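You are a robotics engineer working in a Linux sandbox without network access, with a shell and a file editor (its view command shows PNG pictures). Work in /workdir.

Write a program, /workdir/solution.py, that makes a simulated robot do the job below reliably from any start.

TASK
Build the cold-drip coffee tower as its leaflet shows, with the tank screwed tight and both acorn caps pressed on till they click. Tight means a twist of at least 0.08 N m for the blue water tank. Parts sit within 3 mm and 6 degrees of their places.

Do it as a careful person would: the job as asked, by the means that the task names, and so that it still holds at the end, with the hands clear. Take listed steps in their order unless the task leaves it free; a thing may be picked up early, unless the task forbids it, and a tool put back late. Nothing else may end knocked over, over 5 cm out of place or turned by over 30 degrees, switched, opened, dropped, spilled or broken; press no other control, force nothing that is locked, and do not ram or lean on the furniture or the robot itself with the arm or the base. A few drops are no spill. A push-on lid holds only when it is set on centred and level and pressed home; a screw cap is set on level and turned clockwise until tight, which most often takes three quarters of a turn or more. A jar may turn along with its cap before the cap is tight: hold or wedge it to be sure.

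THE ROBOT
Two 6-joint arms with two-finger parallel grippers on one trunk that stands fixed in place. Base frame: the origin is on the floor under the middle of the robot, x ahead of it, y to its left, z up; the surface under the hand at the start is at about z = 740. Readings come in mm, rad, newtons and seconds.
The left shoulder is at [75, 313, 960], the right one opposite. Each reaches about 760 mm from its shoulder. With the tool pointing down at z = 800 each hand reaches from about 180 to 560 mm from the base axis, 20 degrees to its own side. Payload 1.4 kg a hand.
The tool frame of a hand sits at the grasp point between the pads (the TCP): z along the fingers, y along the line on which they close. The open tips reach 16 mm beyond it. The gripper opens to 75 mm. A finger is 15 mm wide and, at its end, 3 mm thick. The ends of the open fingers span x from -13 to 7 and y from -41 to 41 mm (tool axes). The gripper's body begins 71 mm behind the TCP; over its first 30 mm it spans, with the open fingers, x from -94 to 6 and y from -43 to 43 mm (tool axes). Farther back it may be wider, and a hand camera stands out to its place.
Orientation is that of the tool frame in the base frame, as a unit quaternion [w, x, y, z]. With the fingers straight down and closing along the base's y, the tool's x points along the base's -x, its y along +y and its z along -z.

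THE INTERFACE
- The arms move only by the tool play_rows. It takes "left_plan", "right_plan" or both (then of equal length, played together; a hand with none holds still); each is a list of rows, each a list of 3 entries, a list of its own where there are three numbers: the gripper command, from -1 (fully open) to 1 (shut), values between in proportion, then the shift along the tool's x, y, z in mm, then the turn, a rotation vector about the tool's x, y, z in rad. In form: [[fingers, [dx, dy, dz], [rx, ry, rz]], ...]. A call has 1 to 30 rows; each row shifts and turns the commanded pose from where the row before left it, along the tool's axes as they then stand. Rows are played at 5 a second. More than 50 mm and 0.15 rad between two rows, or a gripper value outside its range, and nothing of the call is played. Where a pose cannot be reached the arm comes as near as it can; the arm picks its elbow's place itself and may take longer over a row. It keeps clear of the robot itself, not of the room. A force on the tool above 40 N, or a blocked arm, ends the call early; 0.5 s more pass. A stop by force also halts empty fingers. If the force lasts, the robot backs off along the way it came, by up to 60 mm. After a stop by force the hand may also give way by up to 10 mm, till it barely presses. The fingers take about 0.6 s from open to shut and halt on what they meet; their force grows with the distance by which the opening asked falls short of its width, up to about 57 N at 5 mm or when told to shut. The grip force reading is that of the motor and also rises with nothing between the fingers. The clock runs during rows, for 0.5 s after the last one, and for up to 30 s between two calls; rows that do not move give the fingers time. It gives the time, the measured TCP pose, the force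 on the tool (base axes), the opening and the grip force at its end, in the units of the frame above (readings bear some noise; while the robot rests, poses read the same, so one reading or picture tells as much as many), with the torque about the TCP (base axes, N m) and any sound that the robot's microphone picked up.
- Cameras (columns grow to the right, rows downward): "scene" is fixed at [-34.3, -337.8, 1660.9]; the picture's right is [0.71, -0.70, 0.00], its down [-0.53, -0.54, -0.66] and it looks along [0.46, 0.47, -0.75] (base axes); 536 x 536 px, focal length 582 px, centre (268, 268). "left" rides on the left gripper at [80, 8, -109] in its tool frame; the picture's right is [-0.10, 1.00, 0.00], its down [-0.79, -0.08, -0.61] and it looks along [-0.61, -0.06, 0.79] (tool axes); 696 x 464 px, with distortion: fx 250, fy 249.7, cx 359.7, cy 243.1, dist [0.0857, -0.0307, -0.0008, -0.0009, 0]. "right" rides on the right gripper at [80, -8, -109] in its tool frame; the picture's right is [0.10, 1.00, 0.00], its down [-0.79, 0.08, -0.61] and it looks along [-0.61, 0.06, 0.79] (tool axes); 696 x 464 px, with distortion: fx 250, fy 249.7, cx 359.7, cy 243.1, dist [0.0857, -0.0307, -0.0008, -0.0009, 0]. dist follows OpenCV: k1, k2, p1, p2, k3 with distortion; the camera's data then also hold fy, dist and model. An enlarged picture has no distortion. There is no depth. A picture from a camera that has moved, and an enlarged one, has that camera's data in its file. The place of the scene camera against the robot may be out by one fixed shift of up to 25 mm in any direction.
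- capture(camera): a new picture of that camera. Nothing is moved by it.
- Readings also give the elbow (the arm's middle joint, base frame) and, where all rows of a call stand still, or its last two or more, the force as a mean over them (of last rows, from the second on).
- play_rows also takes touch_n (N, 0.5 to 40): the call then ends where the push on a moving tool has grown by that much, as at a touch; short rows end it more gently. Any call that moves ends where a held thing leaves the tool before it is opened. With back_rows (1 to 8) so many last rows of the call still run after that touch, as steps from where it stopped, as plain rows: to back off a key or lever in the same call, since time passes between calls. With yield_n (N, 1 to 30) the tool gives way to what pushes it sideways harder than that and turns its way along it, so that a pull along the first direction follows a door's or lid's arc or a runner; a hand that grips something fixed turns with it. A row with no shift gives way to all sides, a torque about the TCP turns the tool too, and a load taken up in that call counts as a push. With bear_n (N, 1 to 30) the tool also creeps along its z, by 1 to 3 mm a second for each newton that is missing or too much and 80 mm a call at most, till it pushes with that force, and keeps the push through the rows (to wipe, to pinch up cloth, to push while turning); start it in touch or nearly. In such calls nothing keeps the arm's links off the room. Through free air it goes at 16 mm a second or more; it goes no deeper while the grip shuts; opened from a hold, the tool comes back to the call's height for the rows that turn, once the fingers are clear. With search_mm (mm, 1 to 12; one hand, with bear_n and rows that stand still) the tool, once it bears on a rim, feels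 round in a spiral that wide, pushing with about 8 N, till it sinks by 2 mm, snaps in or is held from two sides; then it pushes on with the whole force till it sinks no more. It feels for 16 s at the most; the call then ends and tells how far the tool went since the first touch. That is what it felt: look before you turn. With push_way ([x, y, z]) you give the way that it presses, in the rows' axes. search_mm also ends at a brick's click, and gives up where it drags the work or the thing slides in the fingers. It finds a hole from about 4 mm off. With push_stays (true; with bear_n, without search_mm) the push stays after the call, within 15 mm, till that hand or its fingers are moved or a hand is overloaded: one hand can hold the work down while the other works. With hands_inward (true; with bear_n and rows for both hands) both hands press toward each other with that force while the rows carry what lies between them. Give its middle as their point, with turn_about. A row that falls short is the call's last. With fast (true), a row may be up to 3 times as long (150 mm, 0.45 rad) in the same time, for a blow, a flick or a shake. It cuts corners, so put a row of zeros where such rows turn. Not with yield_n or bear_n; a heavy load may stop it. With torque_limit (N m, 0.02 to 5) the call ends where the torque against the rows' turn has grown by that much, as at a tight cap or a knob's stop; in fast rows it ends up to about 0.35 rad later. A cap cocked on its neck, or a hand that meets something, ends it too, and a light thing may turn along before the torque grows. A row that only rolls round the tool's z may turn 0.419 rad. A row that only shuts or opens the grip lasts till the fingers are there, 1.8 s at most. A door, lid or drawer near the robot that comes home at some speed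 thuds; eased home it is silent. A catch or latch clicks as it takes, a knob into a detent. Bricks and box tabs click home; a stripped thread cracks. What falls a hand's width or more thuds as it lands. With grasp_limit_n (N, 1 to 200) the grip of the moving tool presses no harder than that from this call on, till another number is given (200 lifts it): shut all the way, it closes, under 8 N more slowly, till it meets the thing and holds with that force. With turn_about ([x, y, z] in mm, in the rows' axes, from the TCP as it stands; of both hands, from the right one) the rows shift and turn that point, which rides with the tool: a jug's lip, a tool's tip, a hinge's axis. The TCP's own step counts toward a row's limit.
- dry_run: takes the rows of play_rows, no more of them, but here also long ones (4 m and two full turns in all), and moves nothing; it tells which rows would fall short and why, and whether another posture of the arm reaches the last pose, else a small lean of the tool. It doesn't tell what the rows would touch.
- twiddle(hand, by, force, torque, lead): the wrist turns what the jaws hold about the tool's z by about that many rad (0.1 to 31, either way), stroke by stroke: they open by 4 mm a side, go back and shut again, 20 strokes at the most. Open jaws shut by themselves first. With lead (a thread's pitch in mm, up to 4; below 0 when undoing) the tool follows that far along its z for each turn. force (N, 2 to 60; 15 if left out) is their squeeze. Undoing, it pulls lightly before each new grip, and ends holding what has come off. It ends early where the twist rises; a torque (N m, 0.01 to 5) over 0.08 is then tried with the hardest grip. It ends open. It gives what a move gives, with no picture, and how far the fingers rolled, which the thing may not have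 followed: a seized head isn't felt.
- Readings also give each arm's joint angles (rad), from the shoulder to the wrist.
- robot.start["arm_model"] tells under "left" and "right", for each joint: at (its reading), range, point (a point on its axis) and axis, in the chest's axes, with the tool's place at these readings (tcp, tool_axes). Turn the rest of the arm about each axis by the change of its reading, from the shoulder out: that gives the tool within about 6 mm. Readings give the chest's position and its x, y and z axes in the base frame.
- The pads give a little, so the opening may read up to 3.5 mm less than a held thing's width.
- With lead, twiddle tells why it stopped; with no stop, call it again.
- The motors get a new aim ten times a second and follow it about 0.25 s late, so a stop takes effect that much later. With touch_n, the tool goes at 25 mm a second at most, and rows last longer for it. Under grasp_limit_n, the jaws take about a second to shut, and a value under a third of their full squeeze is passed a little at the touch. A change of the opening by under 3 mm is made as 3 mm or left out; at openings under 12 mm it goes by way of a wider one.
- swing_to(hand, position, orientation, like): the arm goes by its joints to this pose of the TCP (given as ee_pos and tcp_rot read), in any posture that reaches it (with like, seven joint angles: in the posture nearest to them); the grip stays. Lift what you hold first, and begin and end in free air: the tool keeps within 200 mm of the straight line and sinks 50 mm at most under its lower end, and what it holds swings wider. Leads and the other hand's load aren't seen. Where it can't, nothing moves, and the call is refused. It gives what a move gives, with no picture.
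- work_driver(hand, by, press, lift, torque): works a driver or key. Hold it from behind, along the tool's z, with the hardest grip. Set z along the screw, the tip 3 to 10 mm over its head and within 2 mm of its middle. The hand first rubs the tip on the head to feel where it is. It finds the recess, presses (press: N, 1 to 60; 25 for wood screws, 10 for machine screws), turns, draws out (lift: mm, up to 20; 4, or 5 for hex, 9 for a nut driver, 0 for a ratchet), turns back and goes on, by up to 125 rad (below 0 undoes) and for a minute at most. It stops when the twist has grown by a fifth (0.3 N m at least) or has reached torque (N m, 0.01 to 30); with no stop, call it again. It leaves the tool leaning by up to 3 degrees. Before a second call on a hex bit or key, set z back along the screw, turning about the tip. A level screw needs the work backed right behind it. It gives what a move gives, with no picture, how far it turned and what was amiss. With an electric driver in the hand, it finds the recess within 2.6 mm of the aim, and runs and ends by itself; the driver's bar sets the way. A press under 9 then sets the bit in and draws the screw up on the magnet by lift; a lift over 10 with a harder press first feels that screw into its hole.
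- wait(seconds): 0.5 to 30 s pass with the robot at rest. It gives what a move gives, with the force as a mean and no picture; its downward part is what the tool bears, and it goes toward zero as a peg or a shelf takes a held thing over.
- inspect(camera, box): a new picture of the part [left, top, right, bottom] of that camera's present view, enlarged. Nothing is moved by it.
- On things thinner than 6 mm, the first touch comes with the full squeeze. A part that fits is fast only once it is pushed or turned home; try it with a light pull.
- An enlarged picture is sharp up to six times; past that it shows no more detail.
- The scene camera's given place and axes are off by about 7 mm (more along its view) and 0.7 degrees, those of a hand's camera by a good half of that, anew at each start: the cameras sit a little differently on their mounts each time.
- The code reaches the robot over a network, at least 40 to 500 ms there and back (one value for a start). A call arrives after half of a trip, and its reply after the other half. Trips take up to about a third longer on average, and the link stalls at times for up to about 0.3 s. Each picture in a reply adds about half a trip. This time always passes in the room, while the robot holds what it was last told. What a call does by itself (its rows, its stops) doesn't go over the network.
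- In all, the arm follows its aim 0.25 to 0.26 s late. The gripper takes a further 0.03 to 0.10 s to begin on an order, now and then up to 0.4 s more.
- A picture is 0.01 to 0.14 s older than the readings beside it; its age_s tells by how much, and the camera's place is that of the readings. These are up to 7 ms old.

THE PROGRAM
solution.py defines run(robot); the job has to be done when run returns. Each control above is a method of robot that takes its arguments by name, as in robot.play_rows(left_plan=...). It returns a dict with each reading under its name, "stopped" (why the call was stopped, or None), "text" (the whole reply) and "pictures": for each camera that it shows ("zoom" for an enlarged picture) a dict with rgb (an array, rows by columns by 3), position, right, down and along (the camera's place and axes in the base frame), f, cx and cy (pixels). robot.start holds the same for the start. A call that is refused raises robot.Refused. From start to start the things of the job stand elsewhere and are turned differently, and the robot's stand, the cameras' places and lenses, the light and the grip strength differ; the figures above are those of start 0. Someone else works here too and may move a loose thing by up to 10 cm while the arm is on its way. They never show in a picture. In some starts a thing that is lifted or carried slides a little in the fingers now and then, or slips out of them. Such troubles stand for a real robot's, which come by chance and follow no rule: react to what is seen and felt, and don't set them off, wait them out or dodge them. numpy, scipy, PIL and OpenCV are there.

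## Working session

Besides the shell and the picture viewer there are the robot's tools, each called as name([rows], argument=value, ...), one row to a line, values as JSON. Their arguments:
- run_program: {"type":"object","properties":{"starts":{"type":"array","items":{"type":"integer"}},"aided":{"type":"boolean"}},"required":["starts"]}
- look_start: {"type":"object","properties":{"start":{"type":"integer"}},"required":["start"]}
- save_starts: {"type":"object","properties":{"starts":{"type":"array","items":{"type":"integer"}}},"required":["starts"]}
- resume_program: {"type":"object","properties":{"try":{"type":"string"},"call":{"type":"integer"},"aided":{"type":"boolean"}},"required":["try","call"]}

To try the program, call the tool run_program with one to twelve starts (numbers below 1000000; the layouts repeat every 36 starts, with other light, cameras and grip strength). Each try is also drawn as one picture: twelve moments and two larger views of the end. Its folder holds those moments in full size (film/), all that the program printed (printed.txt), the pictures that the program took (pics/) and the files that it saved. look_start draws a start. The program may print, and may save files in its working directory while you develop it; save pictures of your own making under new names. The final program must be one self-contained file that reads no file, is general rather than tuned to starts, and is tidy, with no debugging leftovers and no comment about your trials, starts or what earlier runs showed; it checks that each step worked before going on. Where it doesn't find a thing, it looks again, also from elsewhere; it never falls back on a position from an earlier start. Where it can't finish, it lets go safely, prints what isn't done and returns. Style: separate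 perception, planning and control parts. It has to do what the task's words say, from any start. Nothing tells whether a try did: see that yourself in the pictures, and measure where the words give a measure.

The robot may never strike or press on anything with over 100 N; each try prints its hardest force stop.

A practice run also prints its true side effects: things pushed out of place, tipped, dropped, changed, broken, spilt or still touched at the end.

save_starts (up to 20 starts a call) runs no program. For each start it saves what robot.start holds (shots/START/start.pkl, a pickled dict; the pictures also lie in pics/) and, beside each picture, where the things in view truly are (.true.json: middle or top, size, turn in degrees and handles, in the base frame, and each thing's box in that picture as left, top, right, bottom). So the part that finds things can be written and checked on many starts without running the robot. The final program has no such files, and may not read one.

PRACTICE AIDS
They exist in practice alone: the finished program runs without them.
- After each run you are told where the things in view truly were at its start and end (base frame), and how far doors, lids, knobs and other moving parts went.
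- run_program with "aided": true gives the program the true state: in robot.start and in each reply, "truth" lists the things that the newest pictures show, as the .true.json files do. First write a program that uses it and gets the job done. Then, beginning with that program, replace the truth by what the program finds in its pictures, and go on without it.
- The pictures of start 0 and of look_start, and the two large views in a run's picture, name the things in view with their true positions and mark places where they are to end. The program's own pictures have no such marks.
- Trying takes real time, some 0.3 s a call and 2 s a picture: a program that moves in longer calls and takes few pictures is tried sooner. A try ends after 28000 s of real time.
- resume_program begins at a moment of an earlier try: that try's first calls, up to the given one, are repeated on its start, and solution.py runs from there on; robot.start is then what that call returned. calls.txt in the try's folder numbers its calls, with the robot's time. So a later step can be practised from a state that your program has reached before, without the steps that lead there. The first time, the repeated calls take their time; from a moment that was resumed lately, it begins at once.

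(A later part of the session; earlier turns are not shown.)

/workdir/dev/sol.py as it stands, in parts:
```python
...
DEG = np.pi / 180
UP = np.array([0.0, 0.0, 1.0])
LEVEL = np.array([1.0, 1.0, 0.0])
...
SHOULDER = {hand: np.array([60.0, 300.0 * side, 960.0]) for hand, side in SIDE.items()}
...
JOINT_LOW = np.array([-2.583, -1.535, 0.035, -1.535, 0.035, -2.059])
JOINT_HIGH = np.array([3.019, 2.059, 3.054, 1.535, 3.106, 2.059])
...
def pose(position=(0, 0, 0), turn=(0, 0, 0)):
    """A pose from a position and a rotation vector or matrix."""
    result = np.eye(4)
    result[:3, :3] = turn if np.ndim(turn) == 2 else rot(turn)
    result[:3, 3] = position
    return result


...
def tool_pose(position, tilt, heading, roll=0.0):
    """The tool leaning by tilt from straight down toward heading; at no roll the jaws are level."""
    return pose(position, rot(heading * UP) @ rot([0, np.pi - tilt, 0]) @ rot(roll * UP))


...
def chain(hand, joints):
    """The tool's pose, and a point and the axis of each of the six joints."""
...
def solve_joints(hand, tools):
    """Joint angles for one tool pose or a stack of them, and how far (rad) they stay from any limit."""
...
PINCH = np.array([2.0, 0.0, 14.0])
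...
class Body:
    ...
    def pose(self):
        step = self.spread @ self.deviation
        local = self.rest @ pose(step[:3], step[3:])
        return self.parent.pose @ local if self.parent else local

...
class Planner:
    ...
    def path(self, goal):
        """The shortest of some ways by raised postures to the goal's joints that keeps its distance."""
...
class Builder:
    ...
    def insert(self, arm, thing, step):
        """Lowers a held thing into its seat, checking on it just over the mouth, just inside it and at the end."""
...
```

```bash
cd /workdir && cat src/41_fit.py; grep -n -A28 "^class Keyed" src/20_shapes.py
```

```text
def edge_field(image, floor):
    """For each pixel the doubled angle of its gradient, as a vector that nears length 1 above the floor."""
    smooth = cv2.GaussianBlur(image.astype(np.float32), (0, 0), 0.7)
    dx, dy = (cv2.Sobel(smooth, -1, x, 1 - x, scale=1 / 8) for x in (1, 0))
    xx, yy, xy = (cv2.transform(product, np.ones((1, 3))) for product in (dx * dx, dy * dy, dx * dy))
    power = xx + yy
    power += cv2.GaussianBlur(power, (0, 0), 2.5) + np.float32(floor ** 2)
    return cv2.merge([(xx - yy) / power, 2 * xy / power])


def doubled(normals):
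    return np.c_[normals[:, 0] ** 2 - normals[:, 1] ** 2, 2 * normals[:, 0] * normals[:, 1]].astype(np.float32)


class Outline:
    """Points on those edges of a body that a view should show."""
    MOST_POINTS = 200
    FAINTEST = 1.5

    def __init__(self, view, body, solids):
        self.view, self.body = view, body
        frame, camera = body.pose, view.camera
        eye = apply(inverse(frame), camera[:3, 3])
        rows = body.shape.edges(eye, max(1.2, 3 * norm(eye) / view.focal))
        local = apply(inverse(camera) @ frame, rows[:, :3])
        pixels = local[:, :2] / np.maximum(local[:, 2:], 1e-3) * view.focal + view.centre
        rows = rows[np.all((pixels > 5) & (pixels < view.size - 6), axis=1)]
        rows = rows[~hidden(apply(frame, rows[:, :3]), camera[:3, 3], solids)]
        self.rows = rows[np.linspace(0, len(rows) - 1, min(len(rows), self.MOST_POINTS)).astype(int)]
        self.tolerance = np.hypot(0.6, 0.2 * view.focal / np.median(norm(local)))

    def project(self, free=()):
        """Pixels and normals of the points, and how the pixels move with the deviations of the free bodies."""
        frame, camera = self.body.pose, inverse(self.view.camera)
        points = apply(frame, self.rows[:, :3])
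        local = apply(camera, points)
        slopes = local[:, :2] / local[:, 2:]
        by_shift = (camera[:2, :3] - slopes[..., None] * camera[2, :3]) * self.view.focal / local[:, 2:, None]
        tangents = unit(np.einsum("nij,nj->ni", by_shift, self.rows[:, 3:] @ frame[:3, :3].T))
        twists = np.zeros((6, len(free), 6))
        for index, body in enumerate(free):
            sign = (body in self.body.lineage()) - (body is self.view.hand)
            if sign:
                twists[:, index] = sign * body.twists()
        moves = np.concatenate([by_shift, np.cross(points[:, None], by_shift)], axis=2) @ twists.reshape(6, -1)
        return slopes * self.view.focal + self.view.centre, tangents[:, ::-1] * [-1, 1], moves

    def offsets(self, pixels, normals, reach):
        """How far (px) along each normal the likeliest edge lies in the picture; infinite where none does."""
        along = np.arange(-int(reach) - 4, int(reach) + 5)
        spots = (pixels[:, None, None] + along[:, None] * normals[:, None, None]
                 + np.arange(-2, 3)[:, None, None] * (normals[:, ::-1] * [1, -1])[:, None, None])
        strips = cv2.remap(self.view.image, spots.reshape(len(pixels), -1, 2).astype(np.float32), None, cv2.INTER_LINEAR,
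                           borderMode=cv2.BORDER_REPLICATE).reshape(len(pixels), 5, -1, 3).astype(np.float32)
        strips = (strips[:, :, :-2] + 2 * strips[:, :, 1:-1] + strips[:, :, 2:]) / 4
        profile = strips.mean(axis=1)
        slope = norm(profile[:, 2:] - profile[:, :-2]) / 2
        askew = norm(strips[:, 4] + strips[:, 3] - strips[:, 1] - strips[:, 0])[:, 2:-2] / 6
        before, peak, after, along = slope[:, :-2], slope[:, 1:-1], slope[:, 2:], along[3:-3]
        is_edge = (peak > before) & (peak >= after) & (peak > self.FAINTEST) & (peak > 1.7 * askew)
        merit = is_edge * peak ** 0.7 * np.exp(-1.5 * (along / reach) ** 2)
        exact = along + (before - after) / 2 / np.minimum(before - 2 * peak + after, -1e-6)
        return np.take_along_axis(np.where(is_edge, exact, np.inf), merit.argmax(axis=1)[:, None], axis=1)[:, 0]

    def matches(self):
        """For each point, whether the picture has an edge there."""
        return np.abs(self.offsets(*self.project()[:2], 3 * self.tolerance)) < 1.2 * self.tolerance


class Fit:
    """Moves the free bodies, within their spreads, till the outlines lie on the pictures' edges."""
    FEWEST_POINTS = 8
    SURE = 0.55

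    def __init__(self, free):
        self.free, self.outlines = free, []
        self.information = np.eye(6 * len(free))

    def nudge(self, step):
        for body, part in zip(self.free, step.reshape(-1, 6)):
            body.deviation = body.deviation + part

    def state(self):
        return self.outlines, [(body.spread, body.deviation) for body in self.free]

    def restore(self, state):
        self.outlines = state[0]
        for body, (spread, deviation) in zip(self.free, state[1]):
            body.spread, body.deviation = spread, deviation

    def add(self, views, bodies, solids, search=False):
        outlines = [Outline(view, body, solids) for view in views for body in bodies]
        outlines = [outline for outline in outlines if len(outline.rows) >= self.FEWEST_POINTS]
        self.outlines = self.outlines + outlines
        if outlines and search:
            self.search(outlines)
            self.refine((4, 3, 2))

    def search(self, outlines):
        """Tries a grid over the three ways in which some outlines are least sure, and takes the best."""
        views = list(dict.fromkeys(outline.view for outline in outlines))
        field = np.hstack([edge_field(view.image, 2 * Outline.FAINTEST) for view in views])
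        pixels, normals, moves = map(np.concatenate, zip(*(outline.project(self.free) for outline in outlines)))
        pixels[:, 0] += np.concatenate([[views.index(outline.view) * outline.view.size[0]] * len(outline.rows)
                                        for outline in outlines])
        few = slice(None, None, 1 + len(pixels) // 220)
        pixels, normals, moves = pixels[few], doubled(normals[few]), moves[few]
        root = np.linalg.cholesky(np.linalg.inv(self.information))
        _, sizes, ways = np.linalg.svd((moves @ root).reshape(2 * len(pixels), -1), full_matrices=False)
        sizes, ways = sizes[:3] / np.sqrt(len(pixels)) + 1e-6, ways[:3] @ root.T
        pitch = next(pitch for pitch in 2.5 * 1.2 ** np.arange(60) if np.prod(2 * (3 * sizes // pitch) + 1) < 5000)
        centres, spans = np.zeros((1, 3)), 3 * sizes
        while pitch > 1.2:
            steps = [np.arange(-(span // pitch), span // pitch + 1) * pitch for span in spans]
            tries = (centres[:, None] + np.stack(np.meshgrid(*steps), axis=-1).reshape(-1, 3) / sizes).reshape(-1, 3)
            spots = pixels + (tries @ (moves @ ways.T).reshape(-1, 3).T).reshape(len(tries), -1, 2)
            found = cv2.remap(cv2.GaussianBlur(field, (0, 0), 0.45 * pitch), spots.astype(np.float32), None, cv2.INTER_LINEAR)
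            merit = found.reshape(len(tries), -1) @ normals.ravel() * np.exp(-norm(tries) ** 2 / 40)
            centres, spans, pitch = tries[np.argsort(-merit)[:60]], np.minimum(spans, pitch / 2), pitch / 2
        self.nudge(centres[0] @ ways)

    def search_wider(self, body, views, screens):
        """Seeks a poorly fitted body, with all that rests on it, over a wider range; keeps a clearly better fit."""
        group = list(dict.fromkeys(outline.body for outline in self.outlines if body in outline.body.lineage()))
        support = self.support(*group)
        if support < self.SURE and self.count(*group) >= 4 * self.FEWEST_POINTS:
            before = self.state()
            self.outlines = [outline for outline in self.outlines if outline.body not in group]
            body.spread = 4 * body.spread
            for member in [body, *group]:
                member.deviation = np.zeros(6)
            self.refine((2,))
            self.add(views, group, screens(), search=True)
            self.redraw(views, group, screens())
            if self.support(*group) < max(support + 0.1, 0.8 * self.SURE):
                self.restore(before)

    def seek(self, views, groups, screens):
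        """Fits groups of bodies, each sought as one; the first group places the cameras, one after the other."""
        bodies = sum(groups, [])
        self.information = np.eye(len(self.information))
        for view in views:
            self.add([view], groups[0], screens(), search=True)
        for group in groups[1:]:
            self.add(views, group, screens(), search=True)
        self.redraw(views, bodies, screens())
        for body in bodies:
            self.search_wider(body, views, screens)

    def redraw(self, views, bodies, solids):
        """Works out anew which edges the bodies show where they now are, and fits again."""
        self.outlines = [outline for outline in self.outlines if outline.body not in bodies]
        self.add(views, bodies, solids)
        self.refine((4, 3, 2, 2))

    def refine(self, reaches):
        for reach in reaches:
            self.information = np.eye(len(self.information))
            pull = -np.concatenate([body.deviation for body in self.free])
            for outline in self.outlines:
                pixels, normals, moves = outline.project(self.free)
                misses = outline.offsets(pixels, normals, reach * outline.tolerance) / outline.tolerance
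                found = np.isfinite(misses)
                rows, misses = np.einsum("ni,nij->nj", normals, moves)[found] / outline.tolerance, misses[found]
                weights = min(1.0, 40 / len(pixels)) / (1 + (2.5 * misses / reach) ** 2)
                self.information += rows.T @ (rows * weights[:, None])
                pull += rows.T @ (misses * weights)
            self.nudge(np.linalg.solve(self.information, pull))

    def count(self, *bodies):
        return sum(len(outline.rows) for outline in self.outlines if outline.body in bodies)

    def support(self, *bodies, view=None):
        """The share of the bodies' edge points that the pictures, or one of them, bear out; few points count for less."""
        matches = [outline.matches() for outline in self.outlines if outline.body in bodies and view in (None, outline.view)]
        return sum(map(np.sum, matches)) / (sum(map(len, matches)) + self.FEWEST_POINTS)
178:class Keyed(Lathe):
179-    """A solid of revolution with a square shank of some half width between two heights."""
180-
181-    def __init__(self, profile, rims, half, low, high):
182-        super().__init__(profile, rims)
183-        self.shank = cuboid((-half, half), (-half, half), (low, high))
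184-        corners = [(half, half), (-half, half), (-half, -half), (half, -half)]
185-        self.wire = Wire([[(*corners[k - 1], low), (*corners[k], low), (*corners[k], high)] for k in range(4)])
186-
187-    def distance(self, points):
188-        return np.minimum(super().distance(points), self.shank.distance(points))
189-
190-    def edges(self, eye, step):
191-        return np.vstack([super().edges(eye, step), self.wire.edges(eye, step)])
192-
193-
194-def hidden(points, eye, solids):
195-    """Which points are screened from the eye by any of the (shape, pose) solids."""
196-    result = np.zeros(len(points), bool)
197-    for shape, frame in solids:
198-        local = inverse(frame)
199-        start = apply(local, points)
200-        ray = apply(local, eye) - start
201-        length = norm(ray)
202-        ray = ray / length[:, None] + 1e-9
203-        bounds = np.sort([(shape.low - start) / ray, (shape.high - start) / ray], axis=0)
204-        at, leave = np.maximum(bounds[0].max(axis=1), 0.8), np.minimum(bounds[1].min(axis=1), length)
205-        live = np.nonzero((at < leave) & ~result)[0]
206-        while len(live):
```

```bash
cd /workdir && for s in 36 39 42 51 55; do echo == $s; grep -E "CHECKPOINT (15|16|17) " runs/053_start$s/out.txt; grep -A400 "STEP ('tank" runs/053_start$s/out.txt | grep -E "twists|look.*tank" | sed -E 's/.*off seat \[ *([-0-9.]+) +([-0-9.]+) +([-0-9.]+) *\].*/h\3/; s/.*span ([0-9]+).*/(\1)/' | tr '\n' ' '; echo; done; grep -A22 "STEP ('valve" runs/053_start39/out.txt | cut -c1-250; grep -E "CHECKPOINT (15) " runs/05[13]_start*/out.txt
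```

```text
== 36
CHECKPOINT 15 call 778 t 1036.3 cpu 170 rss 228 22:48
CHECKPOINT 16 call 1023 t 1428.8 cpu 211 rss 228 23:10
CHECKPOINT 17 call 1057 t 1477.9 cpu 216 rss 228 23:12
  look 119 c781 t1046 cpu0.1 tank sup 0.75 moved [ 1.6 -1.8 -0.1  0.   0.   0. ] hand 0.4   look 120 c786 t1054 cpu0.1 tank sup 0.60 moved [-0.5  0.1  0.6 -0.1 -0.1 -0. ] hand 0.0 h32.8 h11.3 h4.6 (50) h4.3 (90) h4. (90) h3.6 (90) h3.2 (90) h2.9 (90) h2.5 (90) h2.1 (90) h1.7 (90) h1.4 (90) h1. (90) h0.6 (90) h0.2 (90) h0.1 h0.2 
== 39
CHECKPOINT 15 call 867 t 1032.9 cpu 182 rss 222 22:50
CHECKPOINT 16 call 1119 t 1414.2 cpu 223 rss 222 23:12
CHECKPOINT 17 call 1151 t 1458.4 cpu 230 rss 222 23:13
  look 120 c870 t1042 cpu0.1 tank sup 0.69 moved [ 0.3 -0.7 -0.   0.   0.   0. ] hand 0.4   look 121 c877 t1051 cpu0.1 tank sup 0.55 moved [ 0.8 -0.7  0.9  0.1 -0.1 -0.1] hand 0.0 h33.7 h16. h4.3 (45) h4.5 (95) h4.1 (95) h3.8 (95) h3.3 (95) h2.9 (95) h2.6 (95) h2. (95) h1.7 (95) h1.4 (95) h0.9 (95) h0.6 (95) h0.2 (95) h-0.1 h-0.1 
== 42
CHECKPOINT 15 call 762 t 954.6 cpu 167 rss 229 22:47
CHECKPOINT 16 call 1019 t 1355.2 cpu 209 rss 229 23:11
CHECKPOINT 17 call 1060 t 1406.7 cpu 215 rss 229 23:12
  look 116 c765 t963 cpu0.1 tank sup 0.74 moved [-0.2 -1.3 -0.1  0.   0.   0. ] hand 0.8   look 117 c774 t974 cpu0.1 tank sup 0.59 moved [-0.7 -1.1  1.  -0.1 -0.1 -0.1] hand 0.0 h38.2 h15.2 h4.6 (40) h4.5 (85) h4. (85) h3.7 (85) h3.4 (85) h3. (85) h2.7 (85) h2.4 (85) h1.9 (85) h1.5 (85) h1.2 (85) h0.8 (85) h0.6 (85) h0.1 (85) h0.3 h0.2 
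== 51
CHECKPOINT 15 call 789 t 1160.9 cpu 161 rss 228 22:51
CHECKPOINT 16 call 1039 t 1609.4 cpu 203 rss 228 23:16
CHECKPOINT 17 call 1076 t 1666.9 cpu 207 rss 228 23:18
  look 116 c792 t1172 cpu0.1 tank sup 0.75 moved [ 0.5 -0.2 -0.1  0.   0.   0. ] hand 0.5   look 117 c806 t1190 cpu0.1 tank sup 0.60 moved [ 0.8 -0.3  0.8 -0.1 -0.1  0. ] hand 0.0 h29.5 h12.3 h4.3 (55) h4.4 (100) h3.9 (100) h3.5 (100) h3.1 (100) h2.7 (100) h2.3 (100) h1.8 (100) h1.4 (100) h1. (100) h0.6 (100) h0.2 (100) h0. h0.1 
== 55
CHECKPOINT 15 call 949 t 1459.9 cpu 192 rss 222 22:56
CHECKPOINT 16 call 1224 t 1925.2 cpu 236 rss 222 23:21
  look 121 c952 t1469 cpu0.1 tank sup 0.74 moved [-0.6 -0.5  0.   0.   0.   0. ] hand 0.8   look 122 c969 t1490 cpu0.1 tank sup 0.59 moved [ 0.7 -1.3  1.6 -0.  -0.4 -0.2] hand 0.0 h32.3 h14.6 h4.7 (35) h4.5 (80) h4.3 (80) h4. (80) h3.6 (80) h3.4 (80) h3. (80) h2.7 (80) h2.3 (80) h1.9 (80) h1.5 (80) h1.2 (80) h0.9 (80) h0.6 (80) h0.3 (80) h0.1 h0. 
STEP ('valve', 0)
  look 113 c832 t995 cpu0.1 valve sup 0.94 moved [ 0.2 -0.8 -0.1  0.   0.   0. ] hand 0.5
   steer 1 True [-0.6 -0.3  0.3] rot [-0.  -0.2 -0.2]
   shut left 27.3 tilt 35 head -46 hand moved [-1.8  0.7  0.8 -0.2 -0.3 -0.2]
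  look 114 c836 t1001 cpu0.1 valve sup 0.85 moved [-0.5 -0.3 -0.3  0.   0.   0.1] hand 0.0
  look 115 c840 t1010 cpu0.9 valve sup 0.79 moved [-0.6  0.2  0.1  0.1 -0.  -0.5] tower 0 0 0 0 0 19 0 0 85 71 54 85 87 82 off seat [-7.  -4.7 58. ] tilt 0.3 hand 0.6 1.2
   lower 5 True -3.9,0.4,13.3 -2.0,0.1,11.8 -1.8,0.4,9.0 -0.7,0.4,5.2 1.1,0.3,3.6 -0.7,0.6,-1.9 rot [0.3 1.2 0.1]
  look 116 c848 t1016 cpu1.1 valve sup 0.81 moved [ 0.4  0.  -0.1 -0.   0.  -0. ] tower 0 0 0 0 0 55 0 79 84 72 64 86 83 86 off seat [-0.6  0.5 26.8] tilt 1.2 hand 0.5 1.1
   lower 4 True -0.6,0.5,9.8 0.4,-0.2,7.4 0.4,-0.3,4.8 0.2,0.3,1.9 -0.5,0.0,-1.2 rot [0.2 1.5 0.2]
  look 117 c854 t1021 cpu0.8 valve sup 0.83 moved [-0.4 -0.4 -0.1  0.1  0.1 -0.3] tower 0 0 0 0 0 57 0 81 85 56 71 87 77 57 off seat [-0.7  0.3 15.5] tilt 1.6 hand 0.6 1.1
   lower 4 True -0.7,0.3,14.8 -0.0,0.5,12.3 -0.4,-0.1,10.1 0.1,0.4,7.4 -0.2,0.1,0.3 rot [ 0.   1.7 -0. ]
  look 118 c860 t1025 cpu1.2 valve sup 0.86 moved [ 0.1 -0.  -0.6  0.1 -0.1 -0.1] tower 0 0 0 0 0 71 45 65 84 61 72 88 81 80 off seat [-0.6 -0.   0.6] tilt 1.7 hand 1.0 1.2
   shut left 27.8 tilt 34 head 2 hand moved [ 0.  -0.2 -0.  -0.   0.   0. ]
  look 119 c867 t1033 cpu1.1 valve sup 0.90 moved [ 0.7 -0.8 -0.3  0.1  0.1  0.1] tower 0 0 0 0 0 68 54 71 83 53 75 87 85 63 off seat [ 0.1 -0.2  0.3] tilt 0.1 hand 1.2 1.3
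CHECKPOINT 15 call 867 t 1032.9 cpu 182 rss 222 22:50
STEP ('tank', 0)
  look 120 c870 t1042 cpu0.1 tank sup 0.69 moved [ 0.3 -0.7 -0.   0.   0.   0. ] hand 0.4
   steer 4 True [ 1.1 -0.2 -0.6] rot [ 0.  -0.1  0.1]
   shut left 55.4 tilt 40 head -36 hand moved [2.2 0.4 0.5 0.2 0.2 0.1]
  look 121 c877 t1051 cpu0.1 tank sup 0.55 moved [ 0.8 -0.7  0.9  0.1 -0.1 -0.1] hand 0.0
  look 122 c881 t1059 cpu1.9 tank sup 0.50 moved [-1.6  0.6  0.8  0.3  0.1 -0.1] tower 0 0 0 0 0 0 0 0 0 0 0 91 84 84 81 off seat [-6.7 -0.9 33.7] tilt 0.6 hand 0.7 1.4
   lower 2 True -1.8,-0.1,6.4 -0.8,-0.3,4.2 -0.6,0.5,0.0 rot [0.  0.5 0. ]
  look 123 c886 t1064 cpu2.3 tank sup 0.45 moved [ 0.1 -0.6  0.2 -0.  -0.  -0.1] tower 0 0 0 0 0 0 0 0 0 0 0 89 66 85 79 off seat [-0.8 -0.4 16. ] tilt 0.5 hand 1.2 1.4
runs/051_start1/out.txt:CHECKPOINT 15 call 732 t 874.0 cpu 184 rss 229 21:28
runs/051_start13/out.txt:CHECKPOINT 15 call 724 t 1113.2 cpu 171 rss 228 21:34
runs/051_start14/out.txt:CHECKPOINT 15 call 832 t 1111.6 cpu 197 rss 229 21:33
runs/051_start2/out.txt:CHECKPOINT 15 call 755 t 893.9 cpu 191 rss 222 21:29
runs/051_start4/out.txt:CHECKPOINT 15 call 885 t 1137.9 cpu 222 rss 228 21:35
runs/051_start7/out.txt:CHECKPOINT 15 call 720 t 1039.0 cpu 171 rss 221 21:32
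runs/051_start8/out.txt:CHECKPOINT 15 call 733 t 1020.5 cpu 175 rss 228 21:30
runs/053_start36/out.txt:CHECKPOINT 15 call 778 t 1036.3 cpu 170 rss 228 22:48
runs/053_start39/out.txt:CHECKPOINT 15 call 867 t 1032.9 cpu 182 rss 222 22:50
runs/053_start42/out.txt:CHECKPOINT 15 call 762 t 954.6 cpu 167 rss 229 22:47
runs/053_start46/out.txt:CHECKPOINT 15 call 839 t 1282.6 cpu 177 rss 222 22:53
runs/053_start51/out.txt:CHECKPOINT 15 call 789 t 1160.9 cpu 161 rss 228 22:51
runs/053_start52/out.txt:CHECKPOINT 15 call 818 t 1080.2 cpu 170 rss 228 22:50
runs/053_start54/out.txt:CHECKPOINT 15 call 837 t 1041.2 cpu 182 rss 227 22:50
runs/053_start55/out.txt:CHECKPOINT 15 call 949 t 1459.9 cpu 192 rss 222 22:56
```

```bash
cd /workdir && cat > tmp/sw2.py <<'E'
import sys; sys.path.insert(0,'/workdir/dev')
from data import *
np.set_printoptions(precision=2,suppress=True,linewidth=200)
K=np.array([80,80,80,10,10,10])*1000.
for d in (435,515):
    foot=SHOULDER['left']*LEVEL+(d,0,962.5)
    for tilt in (45,55,65,75):
        for h in (0,-47,-58):
            T=tool_pose(foot+35*UP,tilt*DEG,h*DEG)@pose(-PINCH);q,room=solve_joints('left',T)
            _,P,A=chain('left',q);J=np.cross(A,foot-10*UP-P).T
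            lead=-15*J[2]/K
            C=J@np.diag(1/K)@J.T
            print(d,tilt,h,'q',q,'room %.2f'%room,'lead',lead,'cmd room %.2f'%min(*(q+lead-JOINT_LOW),*(JOINT_HIGH-q-lead)),'az',A[3:,2])
E
python3 tmp/sw2.py
```

```text
435 45 0 q [-0.    0.06  1.81  0.49  1.57  0.  ] room 0.39 lead [-0.    0.08  0.07  0.22 -0.   -0.  ] cmd room 0.82 az [0.   0.71 0.71]
435 45 -47 q [-0.19  0.27  1.51  0.87  0.93 -0.84] room 0.32 lead [-0.    0.08  0.06  0.13  0.11 -0.  ] cmd room 0.53 az [0.   0.47 0.71]
435 45 -58 q [-0.21  0.38  1.34  1.09  0.85 -1.09] room 0.28 lead [-0.    0.08  0.06  0.09  0.13 -0.  ] cmd room 0.36 az [0.   0.33 0.71]
435 55 0 q [-0.   -0.06  2.04  0.2   1.57  0.  ] room 0.45 lead [-0.    0.08  0.08  0.27 -0.   -0.  ] cmd room 0.93 az [0.   0.82 0.57]
435 55 -47 q [-0.25  0.19  1.7   0.65  0.77 -0.81] room 0.36 lead [-0.    0.08  0.07  0.15  0.13 -0.  ] cmd room 0.74 az [0.   0.57 0.57]
435 55 -58 q [-0.27  0.33  1.5   0.93  0.67 -1.09] room 0.31 lead [-0.    0.07  0.06  0.09  0.16 -0.  ] cmd room 0.51 az [0.   0.38 0.57]
435 65 0 q [-0.   -0.14  2.25 -0.1   1.57  0.  ] room 0.50 lead [-0.    0.08  0.08  0.32 -0.   -0.  ] cmd room 0.72 az [0.   0.91 0.42]
435 65 -47 q [-0.3   0.14  1.88  0.38  0.61 -0.72] room 0.41 lead [-0.    0.07  0.07  0.17  0.14 -0.  ] cmd room 0.72 az [0.   0.68 0.42]
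435 65 -58 q [-0.33  0.29  1.64  0.75  0.49 -1.06] room 0.35 lead [-0.    0.07  0.06  0.1   0.19  0.  ] cmd room 0.64 az [0.   0.44 0.42]
435 75 0 q [-0.   -0.17  2.44 -0.44  1.57  0.  ] room 0.55 lead [-0.    0.08  0.09  0.35 -0.   -0.  ] cmd room 0.53 az [0.   0.97 0.26]
435 75 -47 q [-0.35  0.11  2.07 -0.01  0.47 -0.55] room 0.44 lead [-0.    0.07  0.07  0.19  0.13  0.  ] cmd room 0.57 az [0.   0.82 0.26]
435 75 -58 q [-0.38  0.27  1.8   0.47  0.32 -0.95] room 0.28 lead [-0.    0.07  0.06  0.11  0.2  -0.  ] cmd room 0.48 az [0.   0.56 0.26]
515 45 0 q [-0.    0.37  1.43  0.56  1.57  0.  ] room 0.30 lead [-0.    0.09  0.07  0.22 -0.   -0.  ] cmd room 0.75 az [0.   0.71 0.71]
515 45 -47 q [-0.15  0.61  1.02  1.    0.95 -0.8 ] room 0.19 lead [-0.    0.09  0.06  0.13  0.1  -0.  ] cmd room 0.40 az [0.   0.49 0.71]
515 45 -58 q [-0.17  0.78  0.71  1.29  0.86 -1.05] room 0.12 lead [-0.    0.09  0.06  0.09  0.12 -0.  ] cmd room 0.15 az [0.   0.35 0.71]
515 55 0 q [-0.    0.24  1.71  0.23  1.57  0.  ] room 0.37 lead [-0.    0.09  0.08  0.27 -0.   -0.  ] cmd room 1.03 az [0.   0.82 0.57]
515 55 -47 q [-0.2   0.49  1.3   0.71  0.8  -0.75] room 0.26 lead [-0.    0.09  0.07  0.16  0.12 -0.  ] cmd room 0.66 az [0.   0.6  0.57]
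515 55 -58 q [-0.22  0.66  1.01  1.04  0.69 -1.03] room 0.19 lead [-0.    0.09  0.06  0.11  0.16 -0.  ] cmd room 0.39 az [0.   0.42 0.57]
515 65 0 q [-0.    0.16  1.95 -0.1   1.57  0.  ] room 0.43 lead [-0.    0.09  0.08  0.32 -0.   -0.  ] cmd room 1.02 az [0.   0.91 0.42]
515 65 -47 q [-0.25  0.42  1.53  0.39  0.65 -0.65] room 0.32 lead [-0.    0.09  0.07  0.18  0.13 -0.  ] cmd room 0.75 az [0.   0.72 0.42]
515 65 -58 q [-0.27  0.58  1.24  0.78  0.52 -0.96] room 0.25 lead [-0.    0.09  0.06  0.12  0.18  0.  ] cmd room 0.64 az [0.   0.52 0.42]
515 75 0 q [-0.    0.14  2.14 -0.45  1.57  0.  ] room 0.48 lead [-0.    0.09  0.09  0.35 -0.   -0.  ] cmd room 0.83 az [0.   0.97 0.26]
515 75 -47 q [-0.29  0.38  1.75 -0.02  0.53 -0.48] room 0.38 lead [-0.    0.09  0.07  0.2   0.11  0.  ] cmd room 0.61 az [0.   0.86 0.26]
515 75 -58 q [-0.31  0.53  1.47  0.41  0.36 -0.8 ] room 0.31 lead [-0.    0.09  0.06  0.13  0.17 -0.  ] cmd room 0.50 az [0.   0.68 0.26]
```

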